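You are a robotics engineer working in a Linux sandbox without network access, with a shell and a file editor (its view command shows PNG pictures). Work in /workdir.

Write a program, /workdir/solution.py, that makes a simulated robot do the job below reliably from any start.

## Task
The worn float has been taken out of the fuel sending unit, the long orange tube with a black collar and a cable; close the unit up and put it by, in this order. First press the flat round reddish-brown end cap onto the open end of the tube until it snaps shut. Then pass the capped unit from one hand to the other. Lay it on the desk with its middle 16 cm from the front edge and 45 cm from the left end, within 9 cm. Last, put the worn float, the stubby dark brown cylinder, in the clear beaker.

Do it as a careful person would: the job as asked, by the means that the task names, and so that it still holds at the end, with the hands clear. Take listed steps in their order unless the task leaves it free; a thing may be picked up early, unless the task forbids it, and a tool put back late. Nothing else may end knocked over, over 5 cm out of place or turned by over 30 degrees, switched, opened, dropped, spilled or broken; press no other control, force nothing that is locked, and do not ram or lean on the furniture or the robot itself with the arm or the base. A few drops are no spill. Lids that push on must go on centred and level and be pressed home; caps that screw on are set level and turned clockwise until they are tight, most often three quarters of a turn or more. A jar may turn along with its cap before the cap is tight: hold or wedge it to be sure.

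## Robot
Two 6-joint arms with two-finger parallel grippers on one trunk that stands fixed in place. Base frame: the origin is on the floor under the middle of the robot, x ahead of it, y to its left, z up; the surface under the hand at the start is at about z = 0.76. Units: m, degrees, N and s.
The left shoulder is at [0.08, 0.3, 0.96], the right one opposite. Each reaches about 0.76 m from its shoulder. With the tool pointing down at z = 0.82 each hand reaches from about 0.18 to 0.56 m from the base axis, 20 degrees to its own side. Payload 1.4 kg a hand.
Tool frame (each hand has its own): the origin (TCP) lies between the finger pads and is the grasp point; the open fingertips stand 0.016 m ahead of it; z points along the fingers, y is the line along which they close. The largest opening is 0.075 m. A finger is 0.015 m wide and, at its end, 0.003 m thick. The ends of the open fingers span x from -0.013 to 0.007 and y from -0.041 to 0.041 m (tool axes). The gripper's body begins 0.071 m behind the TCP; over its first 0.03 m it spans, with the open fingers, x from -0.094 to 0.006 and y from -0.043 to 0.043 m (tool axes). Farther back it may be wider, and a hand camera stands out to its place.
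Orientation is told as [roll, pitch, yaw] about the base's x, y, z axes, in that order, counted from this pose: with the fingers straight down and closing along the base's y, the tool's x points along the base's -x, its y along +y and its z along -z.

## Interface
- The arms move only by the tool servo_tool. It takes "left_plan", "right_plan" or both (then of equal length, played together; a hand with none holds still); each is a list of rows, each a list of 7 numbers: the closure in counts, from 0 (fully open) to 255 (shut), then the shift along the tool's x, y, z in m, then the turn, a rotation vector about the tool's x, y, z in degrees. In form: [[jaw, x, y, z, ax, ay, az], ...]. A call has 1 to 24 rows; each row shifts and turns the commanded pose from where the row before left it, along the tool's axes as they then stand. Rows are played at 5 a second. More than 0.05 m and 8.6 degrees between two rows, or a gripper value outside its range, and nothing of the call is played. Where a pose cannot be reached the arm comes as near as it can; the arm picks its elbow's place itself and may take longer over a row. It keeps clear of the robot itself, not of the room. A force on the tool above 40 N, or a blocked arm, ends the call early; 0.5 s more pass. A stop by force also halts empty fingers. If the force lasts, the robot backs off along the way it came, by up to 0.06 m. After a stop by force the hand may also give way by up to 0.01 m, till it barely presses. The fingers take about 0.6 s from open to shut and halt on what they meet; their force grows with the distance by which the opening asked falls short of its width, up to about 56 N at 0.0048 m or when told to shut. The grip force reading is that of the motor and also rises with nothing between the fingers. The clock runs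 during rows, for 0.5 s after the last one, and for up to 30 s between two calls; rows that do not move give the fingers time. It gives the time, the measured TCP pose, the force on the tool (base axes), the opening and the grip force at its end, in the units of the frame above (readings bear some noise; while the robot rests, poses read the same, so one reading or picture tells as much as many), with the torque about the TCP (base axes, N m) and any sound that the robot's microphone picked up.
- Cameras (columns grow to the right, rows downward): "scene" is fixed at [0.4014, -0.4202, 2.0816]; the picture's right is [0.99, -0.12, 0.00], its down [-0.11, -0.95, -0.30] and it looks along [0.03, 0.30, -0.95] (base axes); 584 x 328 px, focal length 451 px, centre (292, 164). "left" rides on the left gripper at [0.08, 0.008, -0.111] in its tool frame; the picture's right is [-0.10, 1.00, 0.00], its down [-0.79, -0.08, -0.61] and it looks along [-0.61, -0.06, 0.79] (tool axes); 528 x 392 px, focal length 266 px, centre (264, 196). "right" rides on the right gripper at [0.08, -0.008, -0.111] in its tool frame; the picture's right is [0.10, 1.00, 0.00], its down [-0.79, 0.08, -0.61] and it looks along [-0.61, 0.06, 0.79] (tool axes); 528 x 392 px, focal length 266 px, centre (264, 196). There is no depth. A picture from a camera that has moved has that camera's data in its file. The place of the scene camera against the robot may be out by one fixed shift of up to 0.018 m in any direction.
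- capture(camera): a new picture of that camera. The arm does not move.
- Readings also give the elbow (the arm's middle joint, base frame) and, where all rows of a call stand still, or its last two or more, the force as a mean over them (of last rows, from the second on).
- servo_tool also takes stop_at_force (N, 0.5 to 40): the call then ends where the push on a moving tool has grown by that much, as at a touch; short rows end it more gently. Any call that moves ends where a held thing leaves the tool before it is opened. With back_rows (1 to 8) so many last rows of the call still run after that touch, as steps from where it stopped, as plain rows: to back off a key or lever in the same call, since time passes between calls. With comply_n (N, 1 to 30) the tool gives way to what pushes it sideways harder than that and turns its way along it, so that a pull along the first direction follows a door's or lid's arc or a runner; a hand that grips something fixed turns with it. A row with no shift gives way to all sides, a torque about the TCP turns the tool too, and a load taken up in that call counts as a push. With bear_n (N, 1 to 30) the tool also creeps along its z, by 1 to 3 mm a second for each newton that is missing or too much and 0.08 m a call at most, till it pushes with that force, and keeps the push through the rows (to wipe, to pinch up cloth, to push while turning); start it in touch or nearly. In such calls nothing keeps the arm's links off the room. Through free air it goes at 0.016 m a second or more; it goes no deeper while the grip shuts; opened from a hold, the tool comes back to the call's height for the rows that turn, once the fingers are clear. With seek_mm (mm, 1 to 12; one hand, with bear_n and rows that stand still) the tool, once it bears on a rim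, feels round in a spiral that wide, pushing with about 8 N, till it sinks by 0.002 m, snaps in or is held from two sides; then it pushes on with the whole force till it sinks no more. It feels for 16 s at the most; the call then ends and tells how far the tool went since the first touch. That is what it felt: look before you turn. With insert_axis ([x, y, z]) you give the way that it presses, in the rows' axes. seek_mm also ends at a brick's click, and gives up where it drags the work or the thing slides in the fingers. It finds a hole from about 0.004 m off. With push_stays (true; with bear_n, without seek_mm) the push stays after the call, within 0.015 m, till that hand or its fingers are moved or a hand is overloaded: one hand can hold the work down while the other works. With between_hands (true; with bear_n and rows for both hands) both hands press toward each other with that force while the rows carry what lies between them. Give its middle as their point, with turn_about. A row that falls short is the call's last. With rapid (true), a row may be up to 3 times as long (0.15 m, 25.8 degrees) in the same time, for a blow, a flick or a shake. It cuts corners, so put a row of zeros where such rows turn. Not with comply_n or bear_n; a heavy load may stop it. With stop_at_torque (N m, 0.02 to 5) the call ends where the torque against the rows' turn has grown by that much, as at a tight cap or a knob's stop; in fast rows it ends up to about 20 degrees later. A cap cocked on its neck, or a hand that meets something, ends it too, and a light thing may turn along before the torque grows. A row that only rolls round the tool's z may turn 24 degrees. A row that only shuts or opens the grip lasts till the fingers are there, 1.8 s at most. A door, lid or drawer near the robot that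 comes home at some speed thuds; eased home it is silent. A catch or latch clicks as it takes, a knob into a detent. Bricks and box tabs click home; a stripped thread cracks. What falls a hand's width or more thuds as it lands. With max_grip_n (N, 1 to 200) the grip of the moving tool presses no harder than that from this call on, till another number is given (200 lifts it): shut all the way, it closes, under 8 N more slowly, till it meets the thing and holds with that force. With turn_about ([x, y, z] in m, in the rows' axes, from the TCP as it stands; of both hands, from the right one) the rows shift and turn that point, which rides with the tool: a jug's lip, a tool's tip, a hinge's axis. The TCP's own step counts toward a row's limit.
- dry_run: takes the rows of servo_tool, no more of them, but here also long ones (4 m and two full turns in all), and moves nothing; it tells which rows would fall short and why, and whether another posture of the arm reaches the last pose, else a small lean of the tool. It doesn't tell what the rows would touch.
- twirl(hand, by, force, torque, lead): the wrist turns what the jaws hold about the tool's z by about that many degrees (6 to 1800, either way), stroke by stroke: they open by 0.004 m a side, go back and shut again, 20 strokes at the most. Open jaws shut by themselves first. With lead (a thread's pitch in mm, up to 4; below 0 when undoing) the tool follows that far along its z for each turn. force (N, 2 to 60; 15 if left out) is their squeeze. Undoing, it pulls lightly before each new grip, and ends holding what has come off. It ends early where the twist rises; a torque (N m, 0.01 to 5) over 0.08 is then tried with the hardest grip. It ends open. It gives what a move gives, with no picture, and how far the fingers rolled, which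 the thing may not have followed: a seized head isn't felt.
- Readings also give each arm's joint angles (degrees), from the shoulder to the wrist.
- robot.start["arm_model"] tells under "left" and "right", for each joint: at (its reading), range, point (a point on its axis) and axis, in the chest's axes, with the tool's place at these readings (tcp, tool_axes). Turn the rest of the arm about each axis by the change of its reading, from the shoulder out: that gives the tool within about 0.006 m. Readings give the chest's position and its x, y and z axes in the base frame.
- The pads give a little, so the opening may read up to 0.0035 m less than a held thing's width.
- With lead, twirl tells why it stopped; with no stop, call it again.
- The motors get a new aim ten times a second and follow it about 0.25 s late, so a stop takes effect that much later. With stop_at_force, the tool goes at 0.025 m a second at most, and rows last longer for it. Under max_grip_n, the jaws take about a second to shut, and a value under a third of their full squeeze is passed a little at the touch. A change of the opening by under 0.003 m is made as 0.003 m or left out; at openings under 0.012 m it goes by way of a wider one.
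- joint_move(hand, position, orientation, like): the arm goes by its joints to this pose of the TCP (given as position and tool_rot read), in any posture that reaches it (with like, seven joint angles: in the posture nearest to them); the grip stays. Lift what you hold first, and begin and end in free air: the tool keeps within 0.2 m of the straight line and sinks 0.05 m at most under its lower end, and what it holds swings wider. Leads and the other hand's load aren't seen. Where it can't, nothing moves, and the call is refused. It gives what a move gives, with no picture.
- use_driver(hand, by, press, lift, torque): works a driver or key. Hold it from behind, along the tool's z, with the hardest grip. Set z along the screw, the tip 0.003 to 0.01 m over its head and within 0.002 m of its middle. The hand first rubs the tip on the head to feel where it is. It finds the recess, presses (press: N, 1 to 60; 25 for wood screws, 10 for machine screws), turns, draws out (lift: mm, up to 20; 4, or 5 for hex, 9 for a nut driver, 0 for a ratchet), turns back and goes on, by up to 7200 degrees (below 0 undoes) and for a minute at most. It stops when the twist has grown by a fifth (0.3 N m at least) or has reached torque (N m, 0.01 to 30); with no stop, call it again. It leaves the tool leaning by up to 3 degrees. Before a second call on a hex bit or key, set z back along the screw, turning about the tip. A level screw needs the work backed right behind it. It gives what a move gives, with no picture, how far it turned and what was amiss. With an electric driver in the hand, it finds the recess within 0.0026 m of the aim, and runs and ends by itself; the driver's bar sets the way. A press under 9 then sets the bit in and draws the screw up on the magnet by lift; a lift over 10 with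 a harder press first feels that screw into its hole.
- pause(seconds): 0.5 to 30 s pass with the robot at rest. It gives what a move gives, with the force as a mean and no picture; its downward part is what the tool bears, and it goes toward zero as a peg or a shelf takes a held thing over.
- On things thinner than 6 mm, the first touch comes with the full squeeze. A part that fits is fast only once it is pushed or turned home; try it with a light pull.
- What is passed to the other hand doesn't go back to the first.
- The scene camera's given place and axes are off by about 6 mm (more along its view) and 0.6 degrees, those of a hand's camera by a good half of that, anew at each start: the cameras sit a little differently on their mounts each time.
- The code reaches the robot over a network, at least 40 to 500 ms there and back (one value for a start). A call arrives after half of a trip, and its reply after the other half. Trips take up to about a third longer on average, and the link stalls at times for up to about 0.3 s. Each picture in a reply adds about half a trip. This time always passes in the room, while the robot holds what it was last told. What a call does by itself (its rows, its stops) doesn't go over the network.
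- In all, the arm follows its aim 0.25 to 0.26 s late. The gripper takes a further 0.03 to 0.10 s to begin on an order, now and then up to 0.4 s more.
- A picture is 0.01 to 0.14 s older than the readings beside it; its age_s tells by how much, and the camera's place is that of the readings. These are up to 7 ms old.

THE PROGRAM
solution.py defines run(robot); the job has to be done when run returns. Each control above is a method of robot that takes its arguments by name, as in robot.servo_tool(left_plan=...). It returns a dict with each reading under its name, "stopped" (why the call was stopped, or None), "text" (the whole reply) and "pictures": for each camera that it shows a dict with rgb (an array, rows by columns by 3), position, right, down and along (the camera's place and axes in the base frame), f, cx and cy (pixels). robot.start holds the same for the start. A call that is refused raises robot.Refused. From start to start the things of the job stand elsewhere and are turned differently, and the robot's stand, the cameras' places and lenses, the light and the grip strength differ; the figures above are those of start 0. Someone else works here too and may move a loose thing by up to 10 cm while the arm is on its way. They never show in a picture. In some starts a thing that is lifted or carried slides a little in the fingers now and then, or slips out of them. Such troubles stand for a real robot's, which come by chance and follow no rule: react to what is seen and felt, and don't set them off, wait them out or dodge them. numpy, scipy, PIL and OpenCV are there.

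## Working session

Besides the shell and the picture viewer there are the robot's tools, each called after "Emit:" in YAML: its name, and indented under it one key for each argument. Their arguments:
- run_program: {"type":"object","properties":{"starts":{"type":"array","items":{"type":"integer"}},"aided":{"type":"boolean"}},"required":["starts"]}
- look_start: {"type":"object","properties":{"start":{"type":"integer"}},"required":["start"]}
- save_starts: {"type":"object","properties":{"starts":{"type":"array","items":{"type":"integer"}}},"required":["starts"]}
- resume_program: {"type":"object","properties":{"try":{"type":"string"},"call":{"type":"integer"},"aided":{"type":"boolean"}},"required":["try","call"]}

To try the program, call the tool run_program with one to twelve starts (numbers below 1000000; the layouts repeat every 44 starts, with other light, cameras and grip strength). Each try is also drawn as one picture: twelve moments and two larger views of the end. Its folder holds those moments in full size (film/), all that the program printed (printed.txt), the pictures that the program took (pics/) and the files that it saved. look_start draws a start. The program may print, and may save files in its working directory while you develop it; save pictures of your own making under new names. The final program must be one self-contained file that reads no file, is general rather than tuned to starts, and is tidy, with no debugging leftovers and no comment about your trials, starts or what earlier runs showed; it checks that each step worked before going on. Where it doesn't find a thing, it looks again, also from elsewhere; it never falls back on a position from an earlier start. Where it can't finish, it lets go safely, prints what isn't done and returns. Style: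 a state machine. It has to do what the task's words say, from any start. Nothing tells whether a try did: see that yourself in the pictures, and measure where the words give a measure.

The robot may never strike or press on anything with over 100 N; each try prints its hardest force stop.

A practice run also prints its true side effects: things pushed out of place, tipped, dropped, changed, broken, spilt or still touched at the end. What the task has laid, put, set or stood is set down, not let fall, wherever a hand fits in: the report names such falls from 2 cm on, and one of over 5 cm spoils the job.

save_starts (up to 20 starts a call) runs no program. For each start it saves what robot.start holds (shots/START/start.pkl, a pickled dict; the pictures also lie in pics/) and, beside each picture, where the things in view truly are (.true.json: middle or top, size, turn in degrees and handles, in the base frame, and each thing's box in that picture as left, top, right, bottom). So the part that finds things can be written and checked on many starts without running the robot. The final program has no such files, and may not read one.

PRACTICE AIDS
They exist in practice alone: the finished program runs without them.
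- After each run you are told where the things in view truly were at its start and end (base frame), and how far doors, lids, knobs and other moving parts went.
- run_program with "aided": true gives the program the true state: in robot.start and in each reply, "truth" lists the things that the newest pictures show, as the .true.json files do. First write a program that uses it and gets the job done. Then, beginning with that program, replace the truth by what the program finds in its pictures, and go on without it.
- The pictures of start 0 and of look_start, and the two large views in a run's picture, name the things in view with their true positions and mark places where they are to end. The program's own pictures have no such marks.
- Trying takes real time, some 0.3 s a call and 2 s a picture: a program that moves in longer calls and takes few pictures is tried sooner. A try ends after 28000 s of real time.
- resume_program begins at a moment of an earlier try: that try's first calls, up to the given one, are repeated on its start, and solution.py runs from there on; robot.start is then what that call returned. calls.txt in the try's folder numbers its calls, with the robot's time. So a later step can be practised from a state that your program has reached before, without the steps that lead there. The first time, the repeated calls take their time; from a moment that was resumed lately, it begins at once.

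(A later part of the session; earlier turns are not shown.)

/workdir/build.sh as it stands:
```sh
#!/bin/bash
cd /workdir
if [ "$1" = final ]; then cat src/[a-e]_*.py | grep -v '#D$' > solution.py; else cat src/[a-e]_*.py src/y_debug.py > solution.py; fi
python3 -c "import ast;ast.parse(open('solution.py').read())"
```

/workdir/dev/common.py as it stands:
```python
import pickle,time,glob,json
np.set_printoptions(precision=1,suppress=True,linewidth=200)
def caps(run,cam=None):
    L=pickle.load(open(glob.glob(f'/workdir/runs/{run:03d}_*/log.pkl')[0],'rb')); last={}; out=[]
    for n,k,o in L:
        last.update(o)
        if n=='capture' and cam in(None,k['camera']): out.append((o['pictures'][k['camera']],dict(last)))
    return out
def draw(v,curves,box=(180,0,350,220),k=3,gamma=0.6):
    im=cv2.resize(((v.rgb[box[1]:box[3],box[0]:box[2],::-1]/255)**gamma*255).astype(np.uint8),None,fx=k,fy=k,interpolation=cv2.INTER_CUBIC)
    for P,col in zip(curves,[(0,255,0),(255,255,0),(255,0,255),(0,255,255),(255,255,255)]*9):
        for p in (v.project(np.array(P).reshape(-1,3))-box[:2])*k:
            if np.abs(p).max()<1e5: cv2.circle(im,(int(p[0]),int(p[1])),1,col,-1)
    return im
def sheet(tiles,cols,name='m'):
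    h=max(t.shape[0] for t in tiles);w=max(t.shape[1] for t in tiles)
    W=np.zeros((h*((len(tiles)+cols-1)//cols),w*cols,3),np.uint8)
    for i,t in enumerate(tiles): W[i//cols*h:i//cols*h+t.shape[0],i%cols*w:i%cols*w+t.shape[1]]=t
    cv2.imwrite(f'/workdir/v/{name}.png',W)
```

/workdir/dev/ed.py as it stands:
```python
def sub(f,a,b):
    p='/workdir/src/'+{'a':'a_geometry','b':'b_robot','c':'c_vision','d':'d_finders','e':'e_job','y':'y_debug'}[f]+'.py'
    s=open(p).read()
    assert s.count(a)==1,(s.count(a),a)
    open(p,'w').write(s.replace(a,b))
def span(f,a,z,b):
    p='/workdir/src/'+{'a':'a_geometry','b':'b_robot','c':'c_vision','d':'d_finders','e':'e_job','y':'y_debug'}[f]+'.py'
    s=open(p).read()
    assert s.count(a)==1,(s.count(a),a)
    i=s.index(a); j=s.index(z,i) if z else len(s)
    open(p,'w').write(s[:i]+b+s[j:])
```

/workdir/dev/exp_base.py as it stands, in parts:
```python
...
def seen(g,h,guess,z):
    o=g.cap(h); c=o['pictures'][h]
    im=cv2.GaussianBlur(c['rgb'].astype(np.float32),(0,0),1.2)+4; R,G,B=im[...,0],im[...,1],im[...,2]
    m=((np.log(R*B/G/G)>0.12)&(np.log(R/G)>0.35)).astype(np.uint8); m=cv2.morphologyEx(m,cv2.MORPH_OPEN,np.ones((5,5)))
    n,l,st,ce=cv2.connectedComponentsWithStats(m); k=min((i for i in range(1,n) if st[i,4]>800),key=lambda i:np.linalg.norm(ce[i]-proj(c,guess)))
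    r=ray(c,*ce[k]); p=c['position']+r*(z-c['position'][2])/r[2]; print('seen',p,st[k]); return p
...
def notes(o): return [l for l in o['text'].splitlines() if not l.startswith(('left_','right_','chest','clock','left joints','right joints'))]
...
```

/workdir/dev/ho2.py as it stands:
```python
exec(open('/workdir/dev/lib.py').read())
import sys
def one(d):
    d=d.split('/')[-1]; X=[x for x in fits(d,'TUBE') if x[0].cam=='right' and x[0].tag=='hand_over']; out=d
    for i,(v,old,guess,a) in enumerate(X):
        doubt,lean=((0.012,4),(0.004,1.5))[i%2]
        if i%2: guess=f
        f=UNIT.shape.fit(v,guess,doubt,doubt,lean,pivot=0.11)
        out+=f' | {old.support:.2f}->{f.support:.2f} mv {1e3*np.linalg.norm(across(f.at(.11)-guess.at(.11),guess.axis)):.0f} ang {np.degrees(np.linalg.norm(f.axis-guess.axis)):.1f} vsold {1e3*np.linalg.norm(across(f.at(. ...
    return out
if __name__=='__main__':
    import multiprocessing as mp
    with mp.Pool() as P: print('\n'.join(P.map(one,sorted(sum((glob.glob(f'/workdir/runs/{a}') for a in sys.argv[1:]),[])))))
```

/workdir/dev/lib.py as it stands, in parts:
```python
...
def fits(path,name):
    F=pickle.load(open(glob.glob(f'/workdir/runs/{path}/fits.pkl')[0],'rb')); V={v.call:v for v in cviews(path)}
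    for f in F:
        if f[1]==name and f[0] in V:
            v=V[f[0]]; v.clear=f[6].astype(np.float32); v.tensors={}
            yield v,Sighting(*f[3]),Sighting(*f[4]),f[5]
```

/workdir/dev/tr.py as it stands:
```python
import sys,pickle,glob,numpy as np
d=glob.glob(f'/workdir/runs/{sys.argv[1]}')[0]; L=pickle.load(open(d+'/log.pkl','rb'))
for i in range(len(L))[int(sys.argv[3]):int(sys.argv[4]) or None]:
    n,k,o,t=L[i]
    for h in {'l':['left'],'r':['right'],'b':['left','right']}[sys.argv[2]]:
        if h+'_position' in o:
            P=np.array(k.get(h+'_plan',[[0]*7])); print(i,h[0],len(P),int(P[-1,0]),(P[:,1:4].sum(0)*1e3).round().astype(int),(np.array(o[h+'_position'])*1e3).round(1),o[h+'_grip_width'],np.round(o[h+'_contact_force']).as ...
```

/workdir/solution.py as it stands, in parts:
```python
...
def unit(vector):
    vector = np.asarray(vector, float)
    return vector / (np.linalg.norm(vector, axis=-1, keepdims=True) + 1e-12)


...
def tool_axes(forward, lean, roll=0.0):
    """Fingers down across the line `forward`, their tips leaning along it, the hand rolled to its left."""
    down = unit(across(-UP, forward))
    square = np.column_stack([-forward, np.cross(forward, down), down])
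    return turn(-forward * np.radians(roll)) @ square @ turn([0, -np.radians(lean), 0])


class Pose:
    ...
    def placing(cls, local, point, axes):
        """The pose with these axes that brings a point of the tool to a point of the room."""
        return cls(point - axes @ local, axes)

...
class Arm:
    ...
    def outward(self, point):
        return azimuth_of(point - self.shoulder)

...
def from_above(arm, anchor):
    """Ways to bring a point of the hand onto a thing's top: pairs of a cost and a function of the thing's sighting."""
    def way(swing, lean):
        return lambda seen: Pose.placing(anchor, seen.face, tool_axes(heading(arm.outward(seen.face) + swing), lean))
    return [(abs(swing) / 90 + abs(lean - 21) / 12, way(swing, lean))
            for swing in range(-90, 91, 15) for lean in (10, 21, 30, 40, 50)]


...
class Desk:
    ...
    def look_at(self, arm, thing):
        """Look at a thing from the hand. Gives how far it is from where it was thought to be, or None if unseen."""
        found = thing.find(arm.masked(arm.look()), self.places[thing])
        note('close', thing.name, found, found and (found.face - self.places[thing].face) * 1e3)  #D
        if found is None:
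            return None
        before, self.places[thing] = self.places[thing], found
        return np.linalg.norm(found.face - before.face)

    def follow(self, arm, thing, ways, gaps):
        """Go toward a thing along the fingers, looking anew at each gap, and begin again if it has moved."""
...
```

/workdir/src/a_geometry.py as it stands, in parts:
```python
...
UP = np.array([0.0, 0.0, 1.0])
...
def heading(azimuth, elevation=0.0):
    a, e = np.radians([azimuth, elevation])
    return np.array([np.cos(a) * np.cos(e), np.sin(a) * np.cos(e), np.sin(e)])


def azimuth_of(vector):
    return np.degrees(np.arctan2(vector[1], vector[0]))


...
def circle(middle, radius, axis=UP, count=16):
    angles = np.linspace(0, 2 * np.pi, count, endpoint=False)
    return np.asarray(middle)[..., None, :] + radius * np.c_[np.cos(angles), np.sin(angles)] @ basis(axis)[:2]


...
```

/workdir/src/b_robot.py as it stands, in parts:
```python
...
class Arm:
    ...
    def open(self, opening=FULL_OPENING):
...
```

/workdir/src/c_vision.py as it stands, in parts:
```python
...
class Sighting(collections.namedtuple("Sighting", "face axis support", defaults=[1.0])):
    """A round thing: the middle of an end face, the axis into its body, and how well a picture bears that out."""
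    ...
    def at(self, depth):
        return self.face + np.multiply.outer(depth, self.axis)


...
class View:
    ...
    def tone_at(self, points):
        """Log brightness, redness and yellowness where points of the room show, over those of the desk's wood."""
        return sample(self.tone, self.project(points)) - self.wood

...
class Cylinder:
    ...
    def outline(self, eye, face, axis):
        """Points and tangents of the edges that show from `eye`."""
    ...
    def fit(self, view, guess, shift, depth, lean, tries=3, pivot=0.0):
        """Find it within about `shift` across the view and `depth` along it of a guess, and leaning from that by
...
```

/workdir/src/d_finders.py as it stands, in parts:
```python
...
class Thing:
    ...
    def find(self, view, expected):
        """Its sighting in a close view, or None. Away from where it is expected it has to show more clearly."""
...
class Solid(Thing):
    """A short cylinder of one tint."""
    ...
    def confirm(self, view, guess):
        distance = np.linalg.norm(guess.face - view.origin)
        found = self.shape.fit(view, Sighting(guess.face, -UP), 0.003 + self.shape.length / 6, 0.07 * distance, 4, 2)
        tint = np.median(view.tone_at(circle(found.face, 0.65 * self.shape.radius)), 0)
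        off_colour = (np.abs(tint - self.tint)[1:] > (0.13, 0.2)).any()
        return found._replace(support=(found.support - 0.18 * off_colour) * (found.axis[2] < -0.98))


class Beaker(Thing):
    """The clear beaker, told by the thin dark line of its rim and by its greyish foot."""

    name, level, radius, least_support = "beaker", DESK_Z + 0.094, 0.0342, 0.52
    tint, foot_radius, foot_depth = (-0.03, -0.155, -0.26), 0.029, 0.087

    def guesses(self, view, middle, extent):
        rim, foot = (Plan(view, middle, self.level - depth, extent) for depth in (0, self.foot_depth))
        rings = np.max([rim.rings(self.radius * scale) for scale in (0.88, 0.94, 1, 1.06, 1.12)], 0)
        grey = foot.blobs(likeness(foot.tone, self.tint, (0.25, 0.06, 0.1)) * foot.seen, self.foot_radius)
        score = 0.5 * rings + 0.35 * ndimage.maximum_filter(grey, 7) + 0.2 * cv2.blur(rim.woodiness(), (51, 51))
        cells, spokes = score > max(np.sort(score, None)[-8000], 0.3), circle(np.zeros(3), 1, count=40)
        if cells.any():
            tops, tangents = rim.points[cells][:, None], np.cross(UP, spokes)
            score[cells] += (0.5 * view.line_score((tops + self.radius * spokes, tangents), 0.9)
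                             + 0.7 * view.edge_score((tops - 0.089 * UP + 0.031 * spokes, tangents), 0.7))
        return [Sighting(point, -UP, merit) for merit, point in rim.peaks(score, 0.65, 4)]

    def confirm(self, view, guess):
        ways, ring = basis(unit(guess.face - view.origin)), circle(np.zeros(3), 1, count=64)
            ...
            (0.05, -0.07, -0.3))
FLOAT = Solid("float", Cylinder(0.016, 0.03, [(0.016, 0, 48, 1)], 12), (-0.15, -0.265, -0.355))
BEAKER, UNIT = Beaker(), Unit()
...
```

View /workdir/v/m.png

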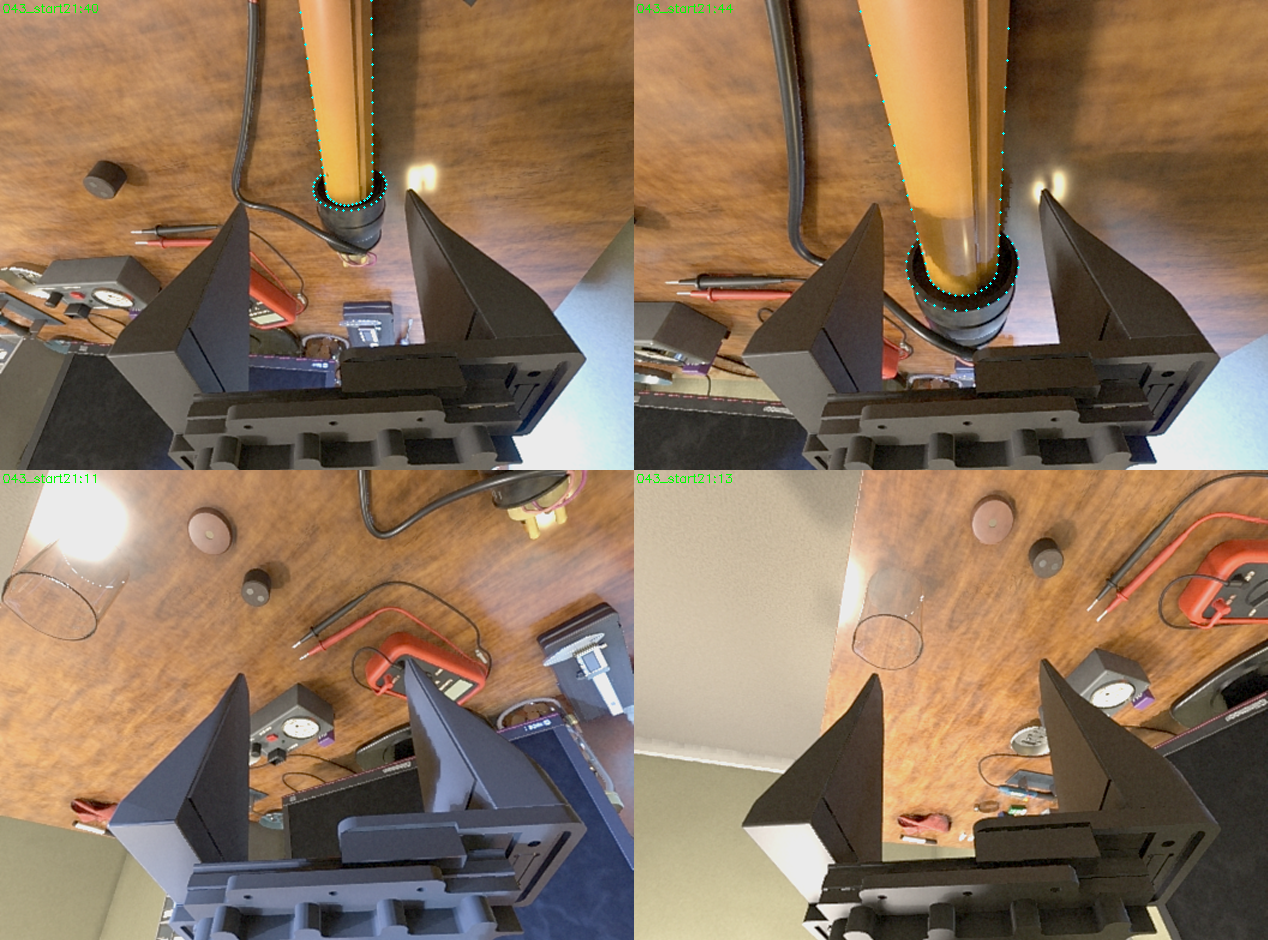

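```bash
cd /workdir && ls -d runs/*start21; grep -n -A14 "def take_unit" runs/028_start21/solution.py | cut -c1-160; python3 dev/tr.py 028_start21 l 44 56 | cut -c1-200; sed -n 45,52p runs/043_start21/calls.txt | cut -c1-150
```

```text
runs/004_start21
runs/021_start21
runs/025_start21
runs/026_start21
runs/027_start21
runs/028_start21
runs/043_start21
1141:    def take_unit(self):
1142-        arm = self.left if "pass" in self.to_do else self.right
1143-        arm.open()
1144-        way = self.desk.close_in(arm, UNIT, astride(arm), (0.15, 0.07, 0.03))
1145-        arm.settle(way(self.desk.places[UNIT]), 0.002, 3, pace=0.3)
1146-        self.pick_up(arm, UNIT, 20, 200)
1147-        arm.move(arm.aim.shifted(0.09 * UP), pace=0.5)
1148-        self.see_load(arm, 0.003, 3, 0.4)
1149-        return self.choose_step
1150-
1151-    def brace_unit(self):
1152-        """Tilt the unit, mouth up, and rest its other end on the desk, so that it stands firm against the push."""
1153-        left, right, options = self.left, self.right, []
1154-        for x, y, swing in itertools.product(np.arange(-0.12, 0.07, 0.03), np.arange(-0.06, 0.16, 0.03), (0, 12, 24)):
1155-            mouth = Sighting(np.array([0.38 + x, 0.075 + y, DESK_Z + 0.216]), heading(60 + swing, -33))
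45 l 3 0 [ 3 -2 30] [282.8 454.  787.3] 0.075 [-2 -2  2] [-38  12 141   9  84   2]
46 l 1 0 [-5  2 -1] [282.4 455.6 787.3] 0.075 [ 0 -1 -1] [-39  12 141  10  84   2]
47 l 1 255 [0 0 0] [282.3 455.8 787.1] 0.0432 [-2 -2  0] [-39  12 141  10  84   2]
48 l 1 255 [0 0 0] [282.3 455.8 787.1] 0.043 [-2 -2  0] [-39  12 141  10  84   2]
49 l 11 255 [-103    0   27] [284.  454.6 787.5] 0.0437 [-26 -20   9] [-39  27 120  36  83   0]
50 l 3 255 [-10  -3 -29] [284.5 454.7 790. ] 0.0437 [-22 -21 -13] [-39  26 119  36  83   0]
51 l 6 255 [-28 -10 -86] [279.9 453.1 789.2] 0.0435 [0 0 1] [-39  27 120  37  84   0]
52 l 1 0 [0 0 0] [279.1 453.1 789.6] 0.0435 [ 0  0 -2] [-39  27 120  37  84   0]
45 60.0 s servo_tool
46 63.2 s servo_tool
47 64.6 s servo_tool
48 65.8 s servo_tool
49 67.8 s servo_tool
50 68.8 s servo_tool
51 69.8 s servo_tool
52 72.3 s servo_tool
```

```bash
cd /workdir && cat > src/x_slip.py <<'E'

class Slipper:
    def __init__(s,r,slips):
        s.r=r; s.start=r.start; s.Refused=r.Refused; s.slips=dict(slips); s.n=collections.Counter()
        s.rng=np.random.default_rng(int(r.start['pictures']['scene']['rgb'].sum()))
    def __getattr__(s,n): return getattr(s.r,n)
    def servo_tool(s,**k):
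        for side in('left','right'):
            rows=k.get(side+'_plan'); key=(TAG[0],side)
            if rows and len(rows)>2 and rows[0][0]==255 and key in s.slips and len(k)==1:
                s.n[key]+=1
                if s.n[key]==s.slips[key]:
                    o=s.r.servo_tool(**{side+'_plan':rows[:int(s.rng.integers(1,3))]})
                    jaw=int(255*(1-(o[side+'_grip_width']+0.005)/0.075))
                    s.r.servo_tool(**{side+'_plan':[[jaw,0,0,0,0,0,0]]})
                    o=dict(s.r.servo_tool(**{side+'_plan':[[255,0,0,0,0,0,0]]}))
                    o['stopped']='injected slip at z %.3f'%o[side+'_position'][2]
                    return o
        return s.r.servo_tool(**k)
_plain=_run
def _run(robot): _plain(Slipper(robot,SLIPS))
E
./build.sh; cat src/x_slip.py >> solution.py; echo "SLIPS={('take_cap','right'):2,('take_unit','left'):2,('take_float','right'):2}" >> solution.py
```

```text
(no output)
```

Emit:
run_program:
  starts: [1,2,3,4]

```text
start 1: the program ran to its end; ended at 1287 s after 838 calls; force stops 0; side effects: none; picture: runs/044_start1/film.png
truly, at the start (base frame, m): fuel sending unit middle [0.453, 0.257, 0.794], turned -153.0 degrees; desk front top [0.491, -0.248, 0.76], turned -84.0 degrees; old sender float middle [0.39, -0.015, 0.775], turned 118.0 degrees; lab beaker middle [0.429, -0.192, 0.807], turned -131.0 degrees; sender connector middle [0.36, 0.208, 0.767], turned 73.0 degrees; connector latch middle [0.344, 0.197, 0.767], turned to -0.0 degrees (shut 0.0, open 14.0); sender cable middle [0.522, 0.181, 0.782]; sender end cap middle [0.465, 0.0, 0.765], turned -84.0 degrees; keyboard tray middle [0.567, -0.12, 0.648], slid to 0.0 (shut 0.0, open 0.28); fuse holder cap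 middle [0.729, -0.196, 0.821], turned -84.0 degrees; tester switch middle [0.725, -0.155, 0.814], turned to -10.0 degrees (shut -10.0, open 10.0); test probe middle [0.627, 0.029, 0.768], turned 114.0 degrees; one amp fuse middle [0.754, -0.261, 0.767], turned -89.0 degrees; fuse dish middle [0.756, -0.286, 0.77], turned -84.0 degrees; one amp fuse middle [0.759, -0.273, 0.767], turned -84.0 degrees; test probe middle [0.653, 0.023, 0.768], turned 109.0 degrees
truly, at the end (base frame, m): fuel sending unit middle [0.471, 0.095, 0.794], turned -177.0 degrees; desk front top [0.491, -0.248, 0.76], turned -84.0 degrees; old sender float middle [0.362, -0.035, 0.776], turned 120.0 degrees; lab beaker middle [0.429, -0.192, 0.807], turned -131.0 degrees
truly, parts that move: connector latch turns from 0 (shut) to 14 (open) degrees: -0 at the start, -0 to -0 on the way, -0 at the end; keyboard tray slides from 0 (shut) to 280 (open) mm: 0 at the start, 0 to 0 on the way, 0 at the end; tester switch turns from -10 (shut) to 10 (open) degrees: -10 at the start, -10 to -10 on the way, -10 at the end; multimeter dial turns from 0 (shut) to 135 (open) degrees: 0 at the start, 0 to 0 on the way, 0 at the end; caliper slider slides from 0 (shut) to 150 (open) mm: 0 at the start, 0 to 0 on the way, 0 at the end; fuel gauge needle turns from 0 (shut) to 100 (open) degrees: -0 at the start, -0 to -0 on the way, -0 at the end; monitor power key slides from 0 (shut) to 1 (open) mm: -0 at the start, -0 to -0 on the way, -0 at the end
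take_cap: a move was stopped (injected slip at z 0.850)
take_unit: a move was stopped (injected slip at z 0.830)
press_cap: the cap did not snap shut
take_float: a move was stopped (injected slip at z 0.841)
take_float: the float is nowhere within the right hand's reach
take_float: the float is nowhere within the left hand's reach
take_float: the float is nowhere within the right hand's reach
take_float: the float is nowhere within the left hand's reach
take_float: the float is nowhere within the right hand's reach
take_float: the float is nowhere within the left hand's reach
take_float: the float is nowhere within the right hand's reach
Not done: put the float in the beaker

start 2: the program ran to its end; ended at 710 s after 505 calls; force stops 0; side effects: none; picture: runs/044_start2/film.png
truly, at the start (base frame, m): fuel sending unit middle [0.444, 0.119, 0.794], turned -165.0 degrees; desk front top [0.381, -0.384, 0.76], turned -96.0 degrees; old sender float middle [0.321, -0.155, 0.775], turned 13.0 degrees; lab beaker middle [0.492, -0.364, 0.807], turned 54.0 degrees; sender end cap middle [0.406, -0.135, 0.765], turned -96.0 degrees; tester switch middle [0.629, -0.339, 0.814], turned to -10.0 degrees (shut -10.0, open 10.0); sender connector middle [0.343, 0.089, 0.767], turned 61.0 degrees; fuse holder cap middle [0.625, -0.38, 0.821], turned -96.0 degrees; test probe middle [0.57, -0.139, 0.768], turned 102.0 degrees; fuel gauge tester middle [0.658, -0.331, 0.795], turned -96.0 degrees; test probe middle [0.595, -0.15, 0.768], turned 98.0 degrees; sender cable middle [0.497, 0.031, 0.782]; fuse dish middle [0.634, -0.474, 0.77], turned -96.0 degrees; tester battery middle [0.705, -0.29, 0.796], turned -96.0 degrees; black lead plug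 middle [0.67, -0.109, 0.797], turned -76.0 degrees; multimeter dial middle [0.723, -0.111, 0.801], turned to 0.0 degrees (shut 0.0, open 135.0)
truly, at the end (base frame, m): fuel sending unit middle [0.445, -0.027, 0.795], turned -171.0 degrees; desk front top [0.381, -0.384, 0.76], turned -96.0 degrees; old sender float middle [0.485, -0.369, 0.78], turned -111.0 degrees; lab beaker middle [0.491, -0.366, 0.807], turned 50.0 degrees
truly, parts that move: tester switch turns from -10 (shut) to 10 (open) degrees: -10 at the start, -10 to -10 on the way, -10 at the end; multimeter dial turns from 0 (shut) to 135 (open) degrees: 0 at the start, 0 to 0 on the way, 0 at the end; connector latch turns from 0 (shut) to 14 (open) degrees: -0 at the start, -0 to -0 on the way, -0 at the end; monitor power key slides from 0 (shut) to 1 (open) mm: -0 at the start, -0 to -0 on the way, -0 at the end; caliper slider slides from 0 (shut) to 150 (open) mm: 0 at the start, 0 to 0 on the way, 0 at the end; fuel gauge needle turns from 0 (shut) to 100 (open) degrees: -0 at the start, -0 to -0 on the way, -0 at the end; keyboard tray slides from 0 (shut) to 280 (open) mm: 0 at the start, 0 to 0 on the way, 0 at the end
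take_cap: a move was stopped (injected slip at z 0.825)
take_unit: a move was stopped (injected slip at z 0.838)
take_float: a move was stopped (injected slip at z 0.879)
take_float: the float is nowhere within the right hand's reach
take_float: the float is nowhere within the left hand's reach
take_float: the float is nowhere within the right hand's reach
take_float: the float is nowhere within the left hand's reach
take_float: the float is nowhere within the right hand's reach
take_float: the float is nowhere within the left hand's reach

start 3: the program ran to its end; ended at 265 s after 197 calls; force stops 0; side effects: none; picture: runs/044_start3/film.png
truly, at the start (base frame, m): fuel sending unit middle [0.503, 0.167, 0.794], turned -158.0 degrees; old sender float middle [0.387, -0.075, 0.775], turned -41.0 degrees; lab beaker middle [0.474, -0.313, 0.807], turned -90.0 degrees; sender connector middle [0.406, 0.125, 0.767], turned 68.0 degrees; connector latch middle [0.389, 0.116, 0.767], turned to -0.0 degrees (shut 0.0, open 14.0); sender end cap middle [0.493, -0.09, 0.765], turned -89.0 degrees; sender cable middle [0.565, 0.085, 0.782]; fuse holder cap middle [0.739, -0.308, 0.821], turned -89.0 degrees; test probe middle [0.657, -0.076, 0.768], turned 109.0 degrees; fuel gauge tester middle [0.766, -0.256, 0.795], turned -89.0 degrees; test probe middle [0.683, -0.084, 0.768], turned 104.0 degrees; fuse dish middle [0.758, -0.401, 0.77], turned -89.0 degrees; tester battery middle [0.808, -0.21, 0.796], turned -89.0 degrees; red lead plug middle [0.771, -0.066, 0.797], turned -69.0 degrees
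truly, at the end (base frame, m): fuel sending unit middle [0.536, 0.019, 0.793], turned 84.0 degrees; desk front top [0.497, -0.34, 0.76], turned -89.0 degrees; old sender float middle [0.467, -0.314, 0.779], turned -80.0 degrees; lab beaker middle [0.473, -0.314, 0.807], turned -90.0 degrees
truly, parts that move: connector latch turns from 0 (shut) to 14 (open) degrees: -0 at the start, -0 to -0 on the way, -0 at the end; multimeter dial turns from 0 (shut) to 135 (open) degrees: 0 at the start, 0 to 0 on the way, 0 at the end; tester switch turns from -10 (shut) to 10 (open) degrees: -10 at the start, -10 to -10 on the way, -10 at the end; keyboard tray slides from 0 (shut) to 280 (open) mm: 0 at the start, 0 to 0 on the way, 0 at the end
take_cap: a move was stopped (injected slip at z 0.856)
take_unit: a move was stopped (injected slip at z 0.846)
take_float: a move was stopped (injected slip at z 0.850)

start 4: the program ran to its end; ended at 844 s after 426 calls; force stops 0; side effects: float old on the floor; picture: runs/044_start4/film.png
truly, at the start (base frame, m): fuel sending unit middle [0.454, 0.222, 0.794], turned -157.0 degrees; desk front top [0.459, -0.285, 0.76], turned -88.0 degrees; old sender float middle [0.369, -0.056, 0.775], turned 43.0 degrees; lab beaker middle [0.504, -0.112, 0.807], turned 105.0 degrees; sender connector middle [0.358, 0.179, 0.767], turned 69.0 degrees; connector latch middle [0.342, 0.169, 0.767], turned to -0.0 degrees (shut 0.0, open 14.0); sender cable middle [0.518, 0.141, 0.782]; sender end cap middle [0.45, -0.035, 0.765], turned -88.0 degrees; fuse dish middle [0.721, -0.341, 0.77], turned -88.0 degrees; fuel gauge tester middle [0.727, -0.195, 0.795], turned -88.0 degrees; test probe middle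 [0.613, -0.018, 0.768], turned 110.0 degrees; test probe middle [0.639, -0.025, 0.768], turned 106.0 degrees; tester battery middle [0.767, -0.149, 0.796], turned -88.0 degrees; black lead plug middle [0.708, 0.026, 0.797], turned -68.0 degrees
truly, at the end (base frame, m): fuel sending unit middle [0.475, 0.041, 0.796], turned -132.0 degrees; desk front top [0.459, -0.285, 0.76], turned -88.0 degrees; old sender float middle [0.053, -0.54, 0.016], turned -83.0 degrees; lab beaker middle [0.504, -0.112, 0.807], turned 105.0 degrees
truly, parts that move: connector latch turns from 0 (shut) to 14 (open) degrees: -0 at the start, -0 to -0 on the way, -0 at the end; multimeter dial turns from 0 (shut) to 135 (open) degrees: 0 at the start, 0 to 0 on the way, 0 at the end; tester switch turns from -10 (shut) to 10 (open) degrees: -10 at the start, -10 to -10 on the way, -10 at the end; fuel gauge needle turns from 0 (shut) to 100 (open) degrees: -0 at the start, -0 to -0 on the way, -0 at the end; monitor power key slides from 0 (shut) to 1 (open) mm: -0 at the start, -0 to -0 on the way, -0 at the end; caliper lock screw turns from 0 (shut) to 180 (open) degrees: 0 at the start, 0 to 0 on the way, 0 at the end; keyboard tray slides from 0 (shut) to 280 (open) mm: 0 at the start, 0 to 0 on the way, 0 at the end; caliper slider slides from 0 (shut) to 150 (open) mm: 0 at the start, 0 to 0 on the way, 0 at the end
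take_cap: a move was stopped (injected slip at z 0.844)
take_cap: a move was stopped (stopped in row 12 (right hand): the held thing left the tool; the commanded pose is now the measured one)
take_unit: a move was stopped (injected slip at z 0.830)
press_cap: the cap did not snap shut
take_float: a move was stopped (injected slip at z 0.840)
take_float: the float is nowhere within the right hand's reach
take_float: the float is nowhere within the left hand's reach
take_float: the float is nowhere within the right hand's reach
take_float: the float is nowhere within the left hand's reach
take_float: the float is nowhere within the right hand's reach
take_float: the float is nowhere within the left hand's reach
take_float: the float is nowhere within the right hand's reach
Not done: put the float in the beaker
```

```bash
cd /workdir && sed -n 9,40p runs/044_start4/notes.txt | cut -c1-190; python3 dev/tr.py 044_start4 r 30 50 | cut -c1-150; grep -n "float" runs/044_start1/notes.txt | sed -n 4,22p | cut -c1-150
```

```text
[7] STATE place_beaker
[7] STATE take_cap
[10] close cap <[450.8 -42. 766.8] [-0.009 -0.026 -1. ] 0.93> [-0. 10.9 -3. ]
[12] close cap <[453.7 -41.7 766.9] [-0.027 -0.021 -0.999] 0.83> [2.8 0.3 0.1]
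[14] close cap <[453.9 -40.3 767.9] [-0.029 -0.005 -1. ] 0.82> [0.2 1.4 1. ]
[26] SETBACK a move was stopped (injected slip at z 0.844)
[26] STATE recover
[33] STATE take_cap
[38] close cap <[418.9 -23.1 763.7] [-0.007 -0.01 -1. ] 0.85> [-3.1 13.8 -6.1]
[41] close cap <[421.3 -21.5 766.7] [-0.031 -0.013 -0.999] 0.84> [2.3 1.6 3. ]
[44] close cap <[422.6 -21.1 767.3] [-0.031 -0.009 -0.999] 0.89> [1.3 0.3 0.6]
[53] cap in right 0.0439 <[0.6 1.2 8.7] [0.413 0.006 0.911] 0.87> was <[ 0.7 -2.1 9.3] [0.402 0.004 0.916] 0.89>
[54] TEXT ['heard: thud', 'stopped in row 12 (right hand): the held thing left the tool; the commanded pose is now the measured one']
[55] SETBACK a move was stopped (stopped in row 12 (right hand): the held thing left the tool; the commanded pose is now the measured one)
[55] STATE recover
[62] STATE take_cap
[67] close cap None None
[69] close cap None None
[75] close cap <[ 422.5 -295.8 761.6] [-0.032 -0.013 -0.999] 0.95> [ 6.8 -1.3 -8.2]
[77] close cap <[ 424.8 -296.4 764.2] [-0.038 -0.005 -0.999] 0.75> [ 2.3 -0.6 2.6]
[79] close cap <[ 427. -295.7 764.3] [-0.037 0.002 -0.999] 0.80> [2.2 0.7 0. ]
[87] cap in right 0.0437 <[0.7 0.5 9.2] [ 0.426 -0.003 0.905] 0.88> was <[ 1.5 -0.9 9.8] [ 0.416 -0.001 0.909] 0.80>
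[89] scan unit <[540.6 196.7 797.6] [-0.997 0.052 -0.065] 0.60>
[89] scan float <[370.9 -73.7 790. ] [-0. -0. -1.] 1.20>
[89] scan beaker <[ 504.5 -126.9 854. ] [-0. -0. -1.] 1.23>
[89] STATE take_unit
[92] close unit <[535.8 220.1 784.6] [-0.999 0.03 -0.019] 0.89> [ -4.8 23.4 -12.9]
[94] close unit <[539.5 220.8 786.5] [-1. 0.024 -0.021] 0.88> [3.6 0.7 1.8]
[96] close unit <[540.5 218.3 787.5] [-0.999 0.029 -0.017] 0.88> [ 1. -2.5 1.1]
[104] SETBACK a move was stopped (injected slip at z 0.830)
[104] STATE recover
[110] STATE take_unit
30 r 17 228 [-228 -499   15] [ 220.3 -527.5  961.5] 0.0079 [-4  4 -2] [-55  11  97  72  90   0]
31 r 1 0 [0 0 0] [ 220.4 -528.   961.7] 0.0079 [-2  2 -1] [-55  11  97  72  90   0]
32 r 1 0 [0 0 0] [ 220.4 -528.   961.7] 0.0079 [-3  4  0] [-55  11  97  72  90   0]
33 r 1 0 [0 0 0] [ 220.4 -528.   961.7] 0.0079 [-2  3 -1] [-55  11  97  72  90   0]
34 r 1 37 [0 0 0] [ 220.7 -527.9  961.7] 0.0645 [0 0 0] [-55  11  97  72  90   0]
35 r 2 37 [0 0 0] [ 220.7 -527.9  961.7] 0.0645 [0 0 0] [-55  11  97  72  90   0]
37 r 16 37 [-25 431  97] [376.3 -72.  917.7] 0.0645 [0 0 3] [ 36  17 100  42  90   0]
39 r 3 37 [ 1 12 92] [389.6 -44.8 830.2] 0.0645 [-3 -3  2] [ 38  30 102  28  90   0]
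40 r 1 37 [-8 -1 -1] [396.1 -41.1 831.4] 0.0645 [-1 -2  0] [ 38  31 100  28  90   0]
42 r 2 37 [-1  1 40] [406.8 -32.  794.9] 0.0645 [-5 -2  1] [38 38 98 24 90  0]
43 r 1 37 [ 0 -1  0] [410.7 -30.3 796.6] 0.0645 [-3 -3  0] [38 38 98 24 90  0]
45 r 1 37 [-1  1 18] [414.5 -26.8 779.5] 0.0645 [-6 -5  2] [38 41 96 22 90  0]
46 r 1 37 [-1 -1  0] [418.4 -25.1 780.6] 0.0645 [-3 -2  2] [38 41 95 22 90  0]
47 r 1 37 [ 1  2 -3] [417.8 -24.6 780.8] 0.0645 [ 4  3 -1] [38 41 95 22 90  0]
48 r 3 37 [ 4  0 11] [419.7 -22.2 776.4] 0.0645 [0 1 3] [38 42 96 20 90  0]
49 r 1 255 [0 0 0] [419.2 -21.5 776.3] 0.0439 [-2 -2  2] [38 42 96 20 90  0]
104:[180] STATE take_float
105:[183] close float <[391.4 -25.4 778.9] [ 0.018 0.002 -1. ] 0.94> [ 5.4 -12.5 -11.1]
106:[185] close float <[395.3 -20.8 779.2] [ 0.003 -0.004 -1. ] 0.83> [3.9 4.6 0.3]
107:[187] close float <[394.4 -17.8 782.2] [ 0.004 0.01 -1. ] 0.81> [-0.8 3. 3.1]
110:[201] STATE take_float
111:[206] close float <[367.9 -43.3 774.3] [-0.053 0.031 -0.998] 0.73> [ 7.5 -9.6 -15.7]
112:[208] close float <[371.6 -40.1 777.9] [-0.086 0.085 -0.993] 0.66> [3.7 3.2 3.5]
113:[210] close float None None
114:[213] close float <[367.9 -42.6 774.4] [-0.066 0.056 -0.996] 0.71> [-3.7 -2.5 -3.4]
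115:[215] close float <[370.4 -38.2 777.6] [-0.088 0.083 -0.993] 0.64> [2.5 4.4 3.2]
116:[217] close float None None
117:[220] close float <[367.9 -43.2 775.1] [-0.072 0.051 -0.996] 0.72> [-2.5 -5. -2.5]
118:[222] close float <[370.9 -40.5 778.3] [-0.084 0.082 -0.993] 0.68> [3. 2.8 3.2]
119:[224] close float None None
120:[227] close float <[368.2 -42.4 773.8] [-0.066 0.048 -0.997] 0.72> [-2.7 -1.9 -4.5]
121:[229] close float <[370.3 -39. 778.1] [-0.085 0.074 -0.994] 0.63> [2.1 3.4 4.3]
122:[231] close float None None
123:[234] close float <[368.3 -42.3 774.3] [-0.07 0.051 -0.996] 0.71> [-2.1 -3.4 -3.8]
124:[236] close float <[370.1 -40.1 778.6] [-0.068 0.075 -0.995] 0.64> [1.8 2.2 4.3]
```

```bash
cd /workdir && python3 - <<'E'
exec(open('dev/ed.py').read())
sub('d','''        found = self.shape.fit(view, Sighting(guess.face, -UP), 0.003 + self.shape.length / 6, 0.07 * distance, 4, 2)
        tint = np.median(view.tone_at(circle(found.face, 0.65 * self.shape.radius)), 0)
        off_colour = (np.abs(tint - self.tint)[1:] > (0.13, 0.2)).any()
        return found._replace(support=(found.support - 0.18 * off_colour) * (found.axis[2] < -0.98))
''','''        found = self.shape.fit(view, Sighting(guess.face, -UP), 0.003 + self.shape.length / 6, 0.07 * distance, 4, 2)
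        return found._replace(support=(found.support - self.off_colour(view, found.face)) * (found.axis[2] < -0.98))

    def off_colour(self, view, middle):
        tint = np.median(view.tone_at(circle(middle, 0.65 * self.shape.radius)), 0)
        return 0.18 * (np.abs(tint - self.tint)[1:] > (0.13, 0.2)).any()


class Float(Solid):
    """The float, which may also lie on its side; its face is then the end that is toward the camera."""

    def confirm(self, view, guess):
        half = self.shape.length / 2
        standing = super().confirm(view, Sighting(guess.at(half) + half * UP, -UP))
        if standing.support > 0.8:
            return standing
        middle, trials = guess.at(half), []
        for swing in range(-75, 76, 30):
            axis = heading(azimuth_of(middle - view.origin) + swing)
            found = self.shape.fit(view, Sighting(middle - half * axis, axis), 0.007, 0.012, 10, 1, half)
            support = (found.support - self.off_colour(view, found.at(half))) * (abs(found.axis[2]) < 0.2)
            trials.append(found._replace(support=support))
        lying = max(trials, key=lambda trial: trial.support)
        return lying if lying.support > max(standing.support + 0.08, 0.7) else standing
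''')
sub('d','FLOAT = Solid("float"','FLOAT = Float("float"')
E
cat > dev/fl.py <<'E'
exec(open('/workdir/dev/lib.py').read())
import sys,re
def one(d):
    N=open(d+'/notes.txt').read(); d=d.split('/')[-1]; out=d; calls={int(c) for c in re.findall(r'\[(\d+)\] close float',N)}; n=0
    for v,old,guess,a in fits(d,'FLOAT'):
        if v.call not in calls or n>8: continue
        calls.remove(v.call); n+=1
        f=FLOAT.find(v,guess)
        out+=f' | {old.support:.2f}->'+('None' if f is None else f'{f.support:.2f}'+('' if f.axis[2]<-0.9 else f' LYING {azimuth_of(f.axis):.0f} {(f.at(.015)*1e3).round()}'))
    return out
if __name__=='__main__':
    import multiprocessing as mp
    with mp.Pool() as P: print('\n'.join(P.map(one,sorted(sum((glob.glob(f'/workdir/runs/{a}') for a in sys.argv[1:]),[])))))
E
time python3 dev/fl.py '044_*' '037_*' '042_*'
```

```text
037_start23 | 0.91->0.91 | 0.86->0.86 | 0.77->0.79
037_start24 | 0.33->None | 0.28->None | 0.48->0.84 | 0.30->None | 0.39->0.88 | 0.91->0.92 | 0.81->0.83 | 0.78->0.79
037_start25 | 0.98->0.98 | 0.98->0.98 | 0.82->0.82
037_start26 | 0.48->None | 0.39->None | 0.38->None | 0.96->0.95 | 0.99->0.99 | 0.78->0.79
037_start27 | 0.93->0.93 | 0.86->0.85 | 0.85->0.85
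037_start28 | 0.36->None | 0.37->None | 0.52->None | 0.63->0.82 LYING 149 [ 436. -291.  798.] | 0.97->0.97 | 0.88->0.88 | 0.92->0.92
037_start29 | 0.98->0.98 | 0.97->0.97 | 0.83->0.83
037_start30 | 0.86->0.86 | 0.95->0.95 | 0.77->0.77
037_start31 | 0.94->0.94 | 0.88->0.88 | 0.82->0.83
037_start32 | 0.98->0.98 | 0.84->0.84 | 0.81->0.81
037_start33 | 0.94->0.94 | 0.86->0.86 | 0.79->0.79
037_start34 | 1.00->1.00 | 0.85->0.85 | 0.91->0.91
042_start30 | 0.92->0.92 | 0.92->0.92 | 0.75->0.75
042_start35 | 0.98->0.98 | 0.94->0.94 | 0.80->0.80
042_start36
042_start37 | 0.90->0.90 | 0.95->0.95 | 0.79->0.79
042_start38 | 0.89->0.89 | 0.77->0.78 | 0.74->0.74
042_start39 | 0.88->0.88 | 0.84->0.86 | 0.75->0.75
042_start40 | 0.92->0.92 | 0.96->0.96 | 0.81->0.67
042_start41 | 0.95->0.95 | 0.92->0.92 | 0.88->0.88
042_start42 | 0.90->0.90 | 0.97->0.97 | 0.75->0.75
042_start43 | 0.96->0.96 | 0.79->0.80 | 0.76->0.77
044_start1 | 0.94->0.94 | 0.76->0.83 | 0.79->0.81 | 0.73->0.84 LYING 27 [366. -42. 760.] | 0.66->0.82 LYING 29 [366. -41. 768.] | 0.50->0.80 LYING 30 [364. -41. 772.] | 0.71->0.83 LYING 27 [366. -41. 761.] | 0.64->0.82 LYING 30 [365. -40. 768.] | 0.51->0.91 LYING 30 [366. -38. 770.]
044_start2 | 0.99->0.99 | 0.84->0.85 | 0.81->0.83 | 0.75->0.94 LYING 54 [ 326. -139.  765.] | 0.63->0.83 LYING 54 [ 324. -139.  771.] | 0.60->0.83 LYING 54 [ 323. -137.  773.] | 0.72->0.89 LYING 54 [ 327. -140.  765.] | 0.70->0.84 LYING 53 [ 325. -138.  770.] | 0.62->0.91 LYING 54 [ 322. -136.  773.]
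044_start3 | 0.97->0.97 | 0.88->0.88 | 0.89->0.90 | 0.98->0.98 | 0.85->0.85 | 0.91->0.91
044_start4 | 0.99->0.99 | 0.93->0.93 | 0.89->0.89 | 0.55->None | 0.46->None | 0.57->None | 0.50->None | 0.45->None | 0.56->0.76 LYING -160 [ 277. -277.  765.]
real	1m34.561s
user	2m50.107s
sys	0m6.412s
```

```bash
cd /workdir && python3 - <<'E'
exec(open('/workdir/dev/lib.py').read())
import re
tiles=[]
for d,idx in (('037_start28',3),('044_start4',8),('044_start1',3),('044_start2',5)):
    N=open(f'runs/{d}/notes.txt').read(); c=[int(c) for c in re.findall(r'\[(\d+)\] close float',N)][idx]
    v,old,guess,a=[x for x in fits(d,'FLOAT') if x[0].call==c][0]
    for _ in range(3):
        f=FLOAT.find(v,guess); print(d,c,f)
        if f and f.axis[2]>-0.5: break
    tiles.append(draw(v,[FLOAT.shape.outline(v.origin,f.face,f.axis)[0][::3]] if f else [],(0,0,528,300),1.3))
sheet(tiles,2)
E
```

```text
037_start28 122 Sighting(face=array([ 0.449, -0.299,  0.798]), axis=array([-0.859,  0.512, -0.007]), support=np.float64(0.8235294117647058))
044_start4 293 Sighting(face=array([ 0.291, -0.272,  0.765]), axis=array([-0.941, -0.339,  0.018]), support=np.float64(0.7647058823529411))
044_start1 206 Sighting(face=array([ 0.353, -0.049,  0.76 ]), axis=array([0.892, 0.453, 0.005]), support=np.float64(0.8529411764705882))
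044_start2 185 Sighting(face=array([ 0.314, -0.149,  0.774]), axis=array([ 0.587,  0.807, -0.054]), support=np.float64(0.8235294117647058))
```

View /workdir/v/m.png

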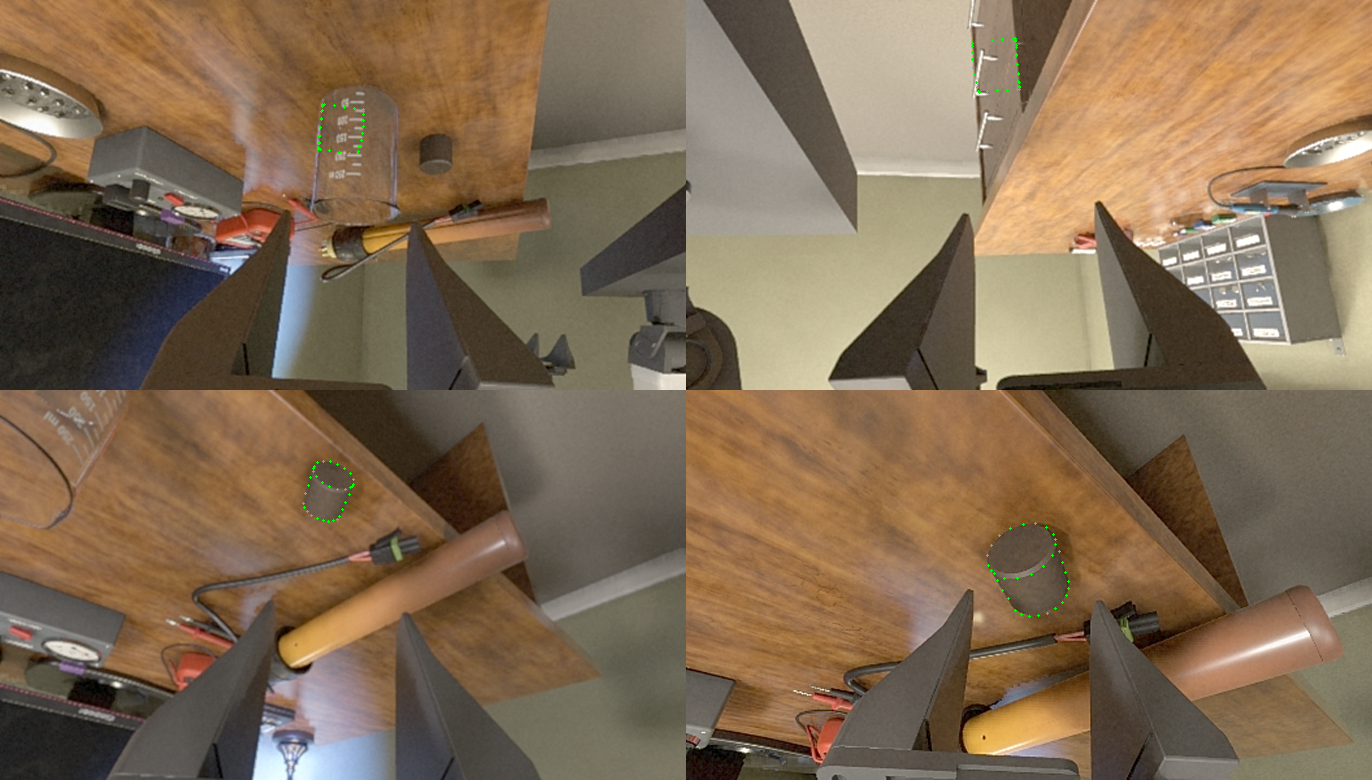

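```bash
cd /workdir && python3 - <<'E'
exec(open('dev/ed.py').read())
sub('d','''            support = (found.support - self.off_colour(view, found.at(half))) * (abs(found.axis[2]) < 0.2)
            trials.append(found._replace(support=support))
''','''            edge_on = found.axis @ unit(found.face - view.origin) < 0.25
            support = found.support - self.off_colour(view, found.at(half)) - 0.14 * edge_on
            trials.append(found._replace(support=support * (abs(found.axis[2]) < 0.2)))
''')
sub('d','''        half = self.shape.length / 2
        standing = super().confirm(view, Sighting(guess.at(half) + half * UP, -UP))
        if standing.support > 0.8:
            return standing
        middle, trials = guess.at(half), []
''','''        half = self.shape.length / 2
        middle, trials = guess.at(half), []
        standing = super().confirm(view, Sighting(middle + half * UP, -UP))
        if standing.support > 0.8:
            return standing
''')
span('e','''    """Ways to bring a point of the hand onto a thing's top''','''    return [(abs(swing) / 90''','''    """Ways to bring a point of the hand onto a thing's top, or astride the float if that lies on its side.
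    Each way is a cost and a function from the thing's sighting to the hand's pose."""
    def way(swing, lean):
        def pose(seen):
            if seen.axis[2] > -0.5:
                return Pose.placing(anchor, seen.at(FLOAT.shape.length / 2) + 0.004 * UP, tool_axes(seen.axis, lean))
            return Pose.placing(anchor, seen.face, tool_axes(heading(arm.outward(seen.face) + swing), lean))
        return pose
''')
sub('e','''        return np.linalg.norm(found.face - before.face)

    def follow''','''        return np.linalg.norm(found.face - before.face) if found.axis @ before.axis > 0.9 else np.inf

    def follow''')
E
./build.sh; python3 dev/lint.py; cat src/x_slip.py >> solution.py; echo "SLIPS={('lay_unit','right'):1,('take_float','right'):2}" >> solution.py
```

```text
undefined set()
unknown attrs []
unused defs ['truth']
unused globals ['RIG']
```

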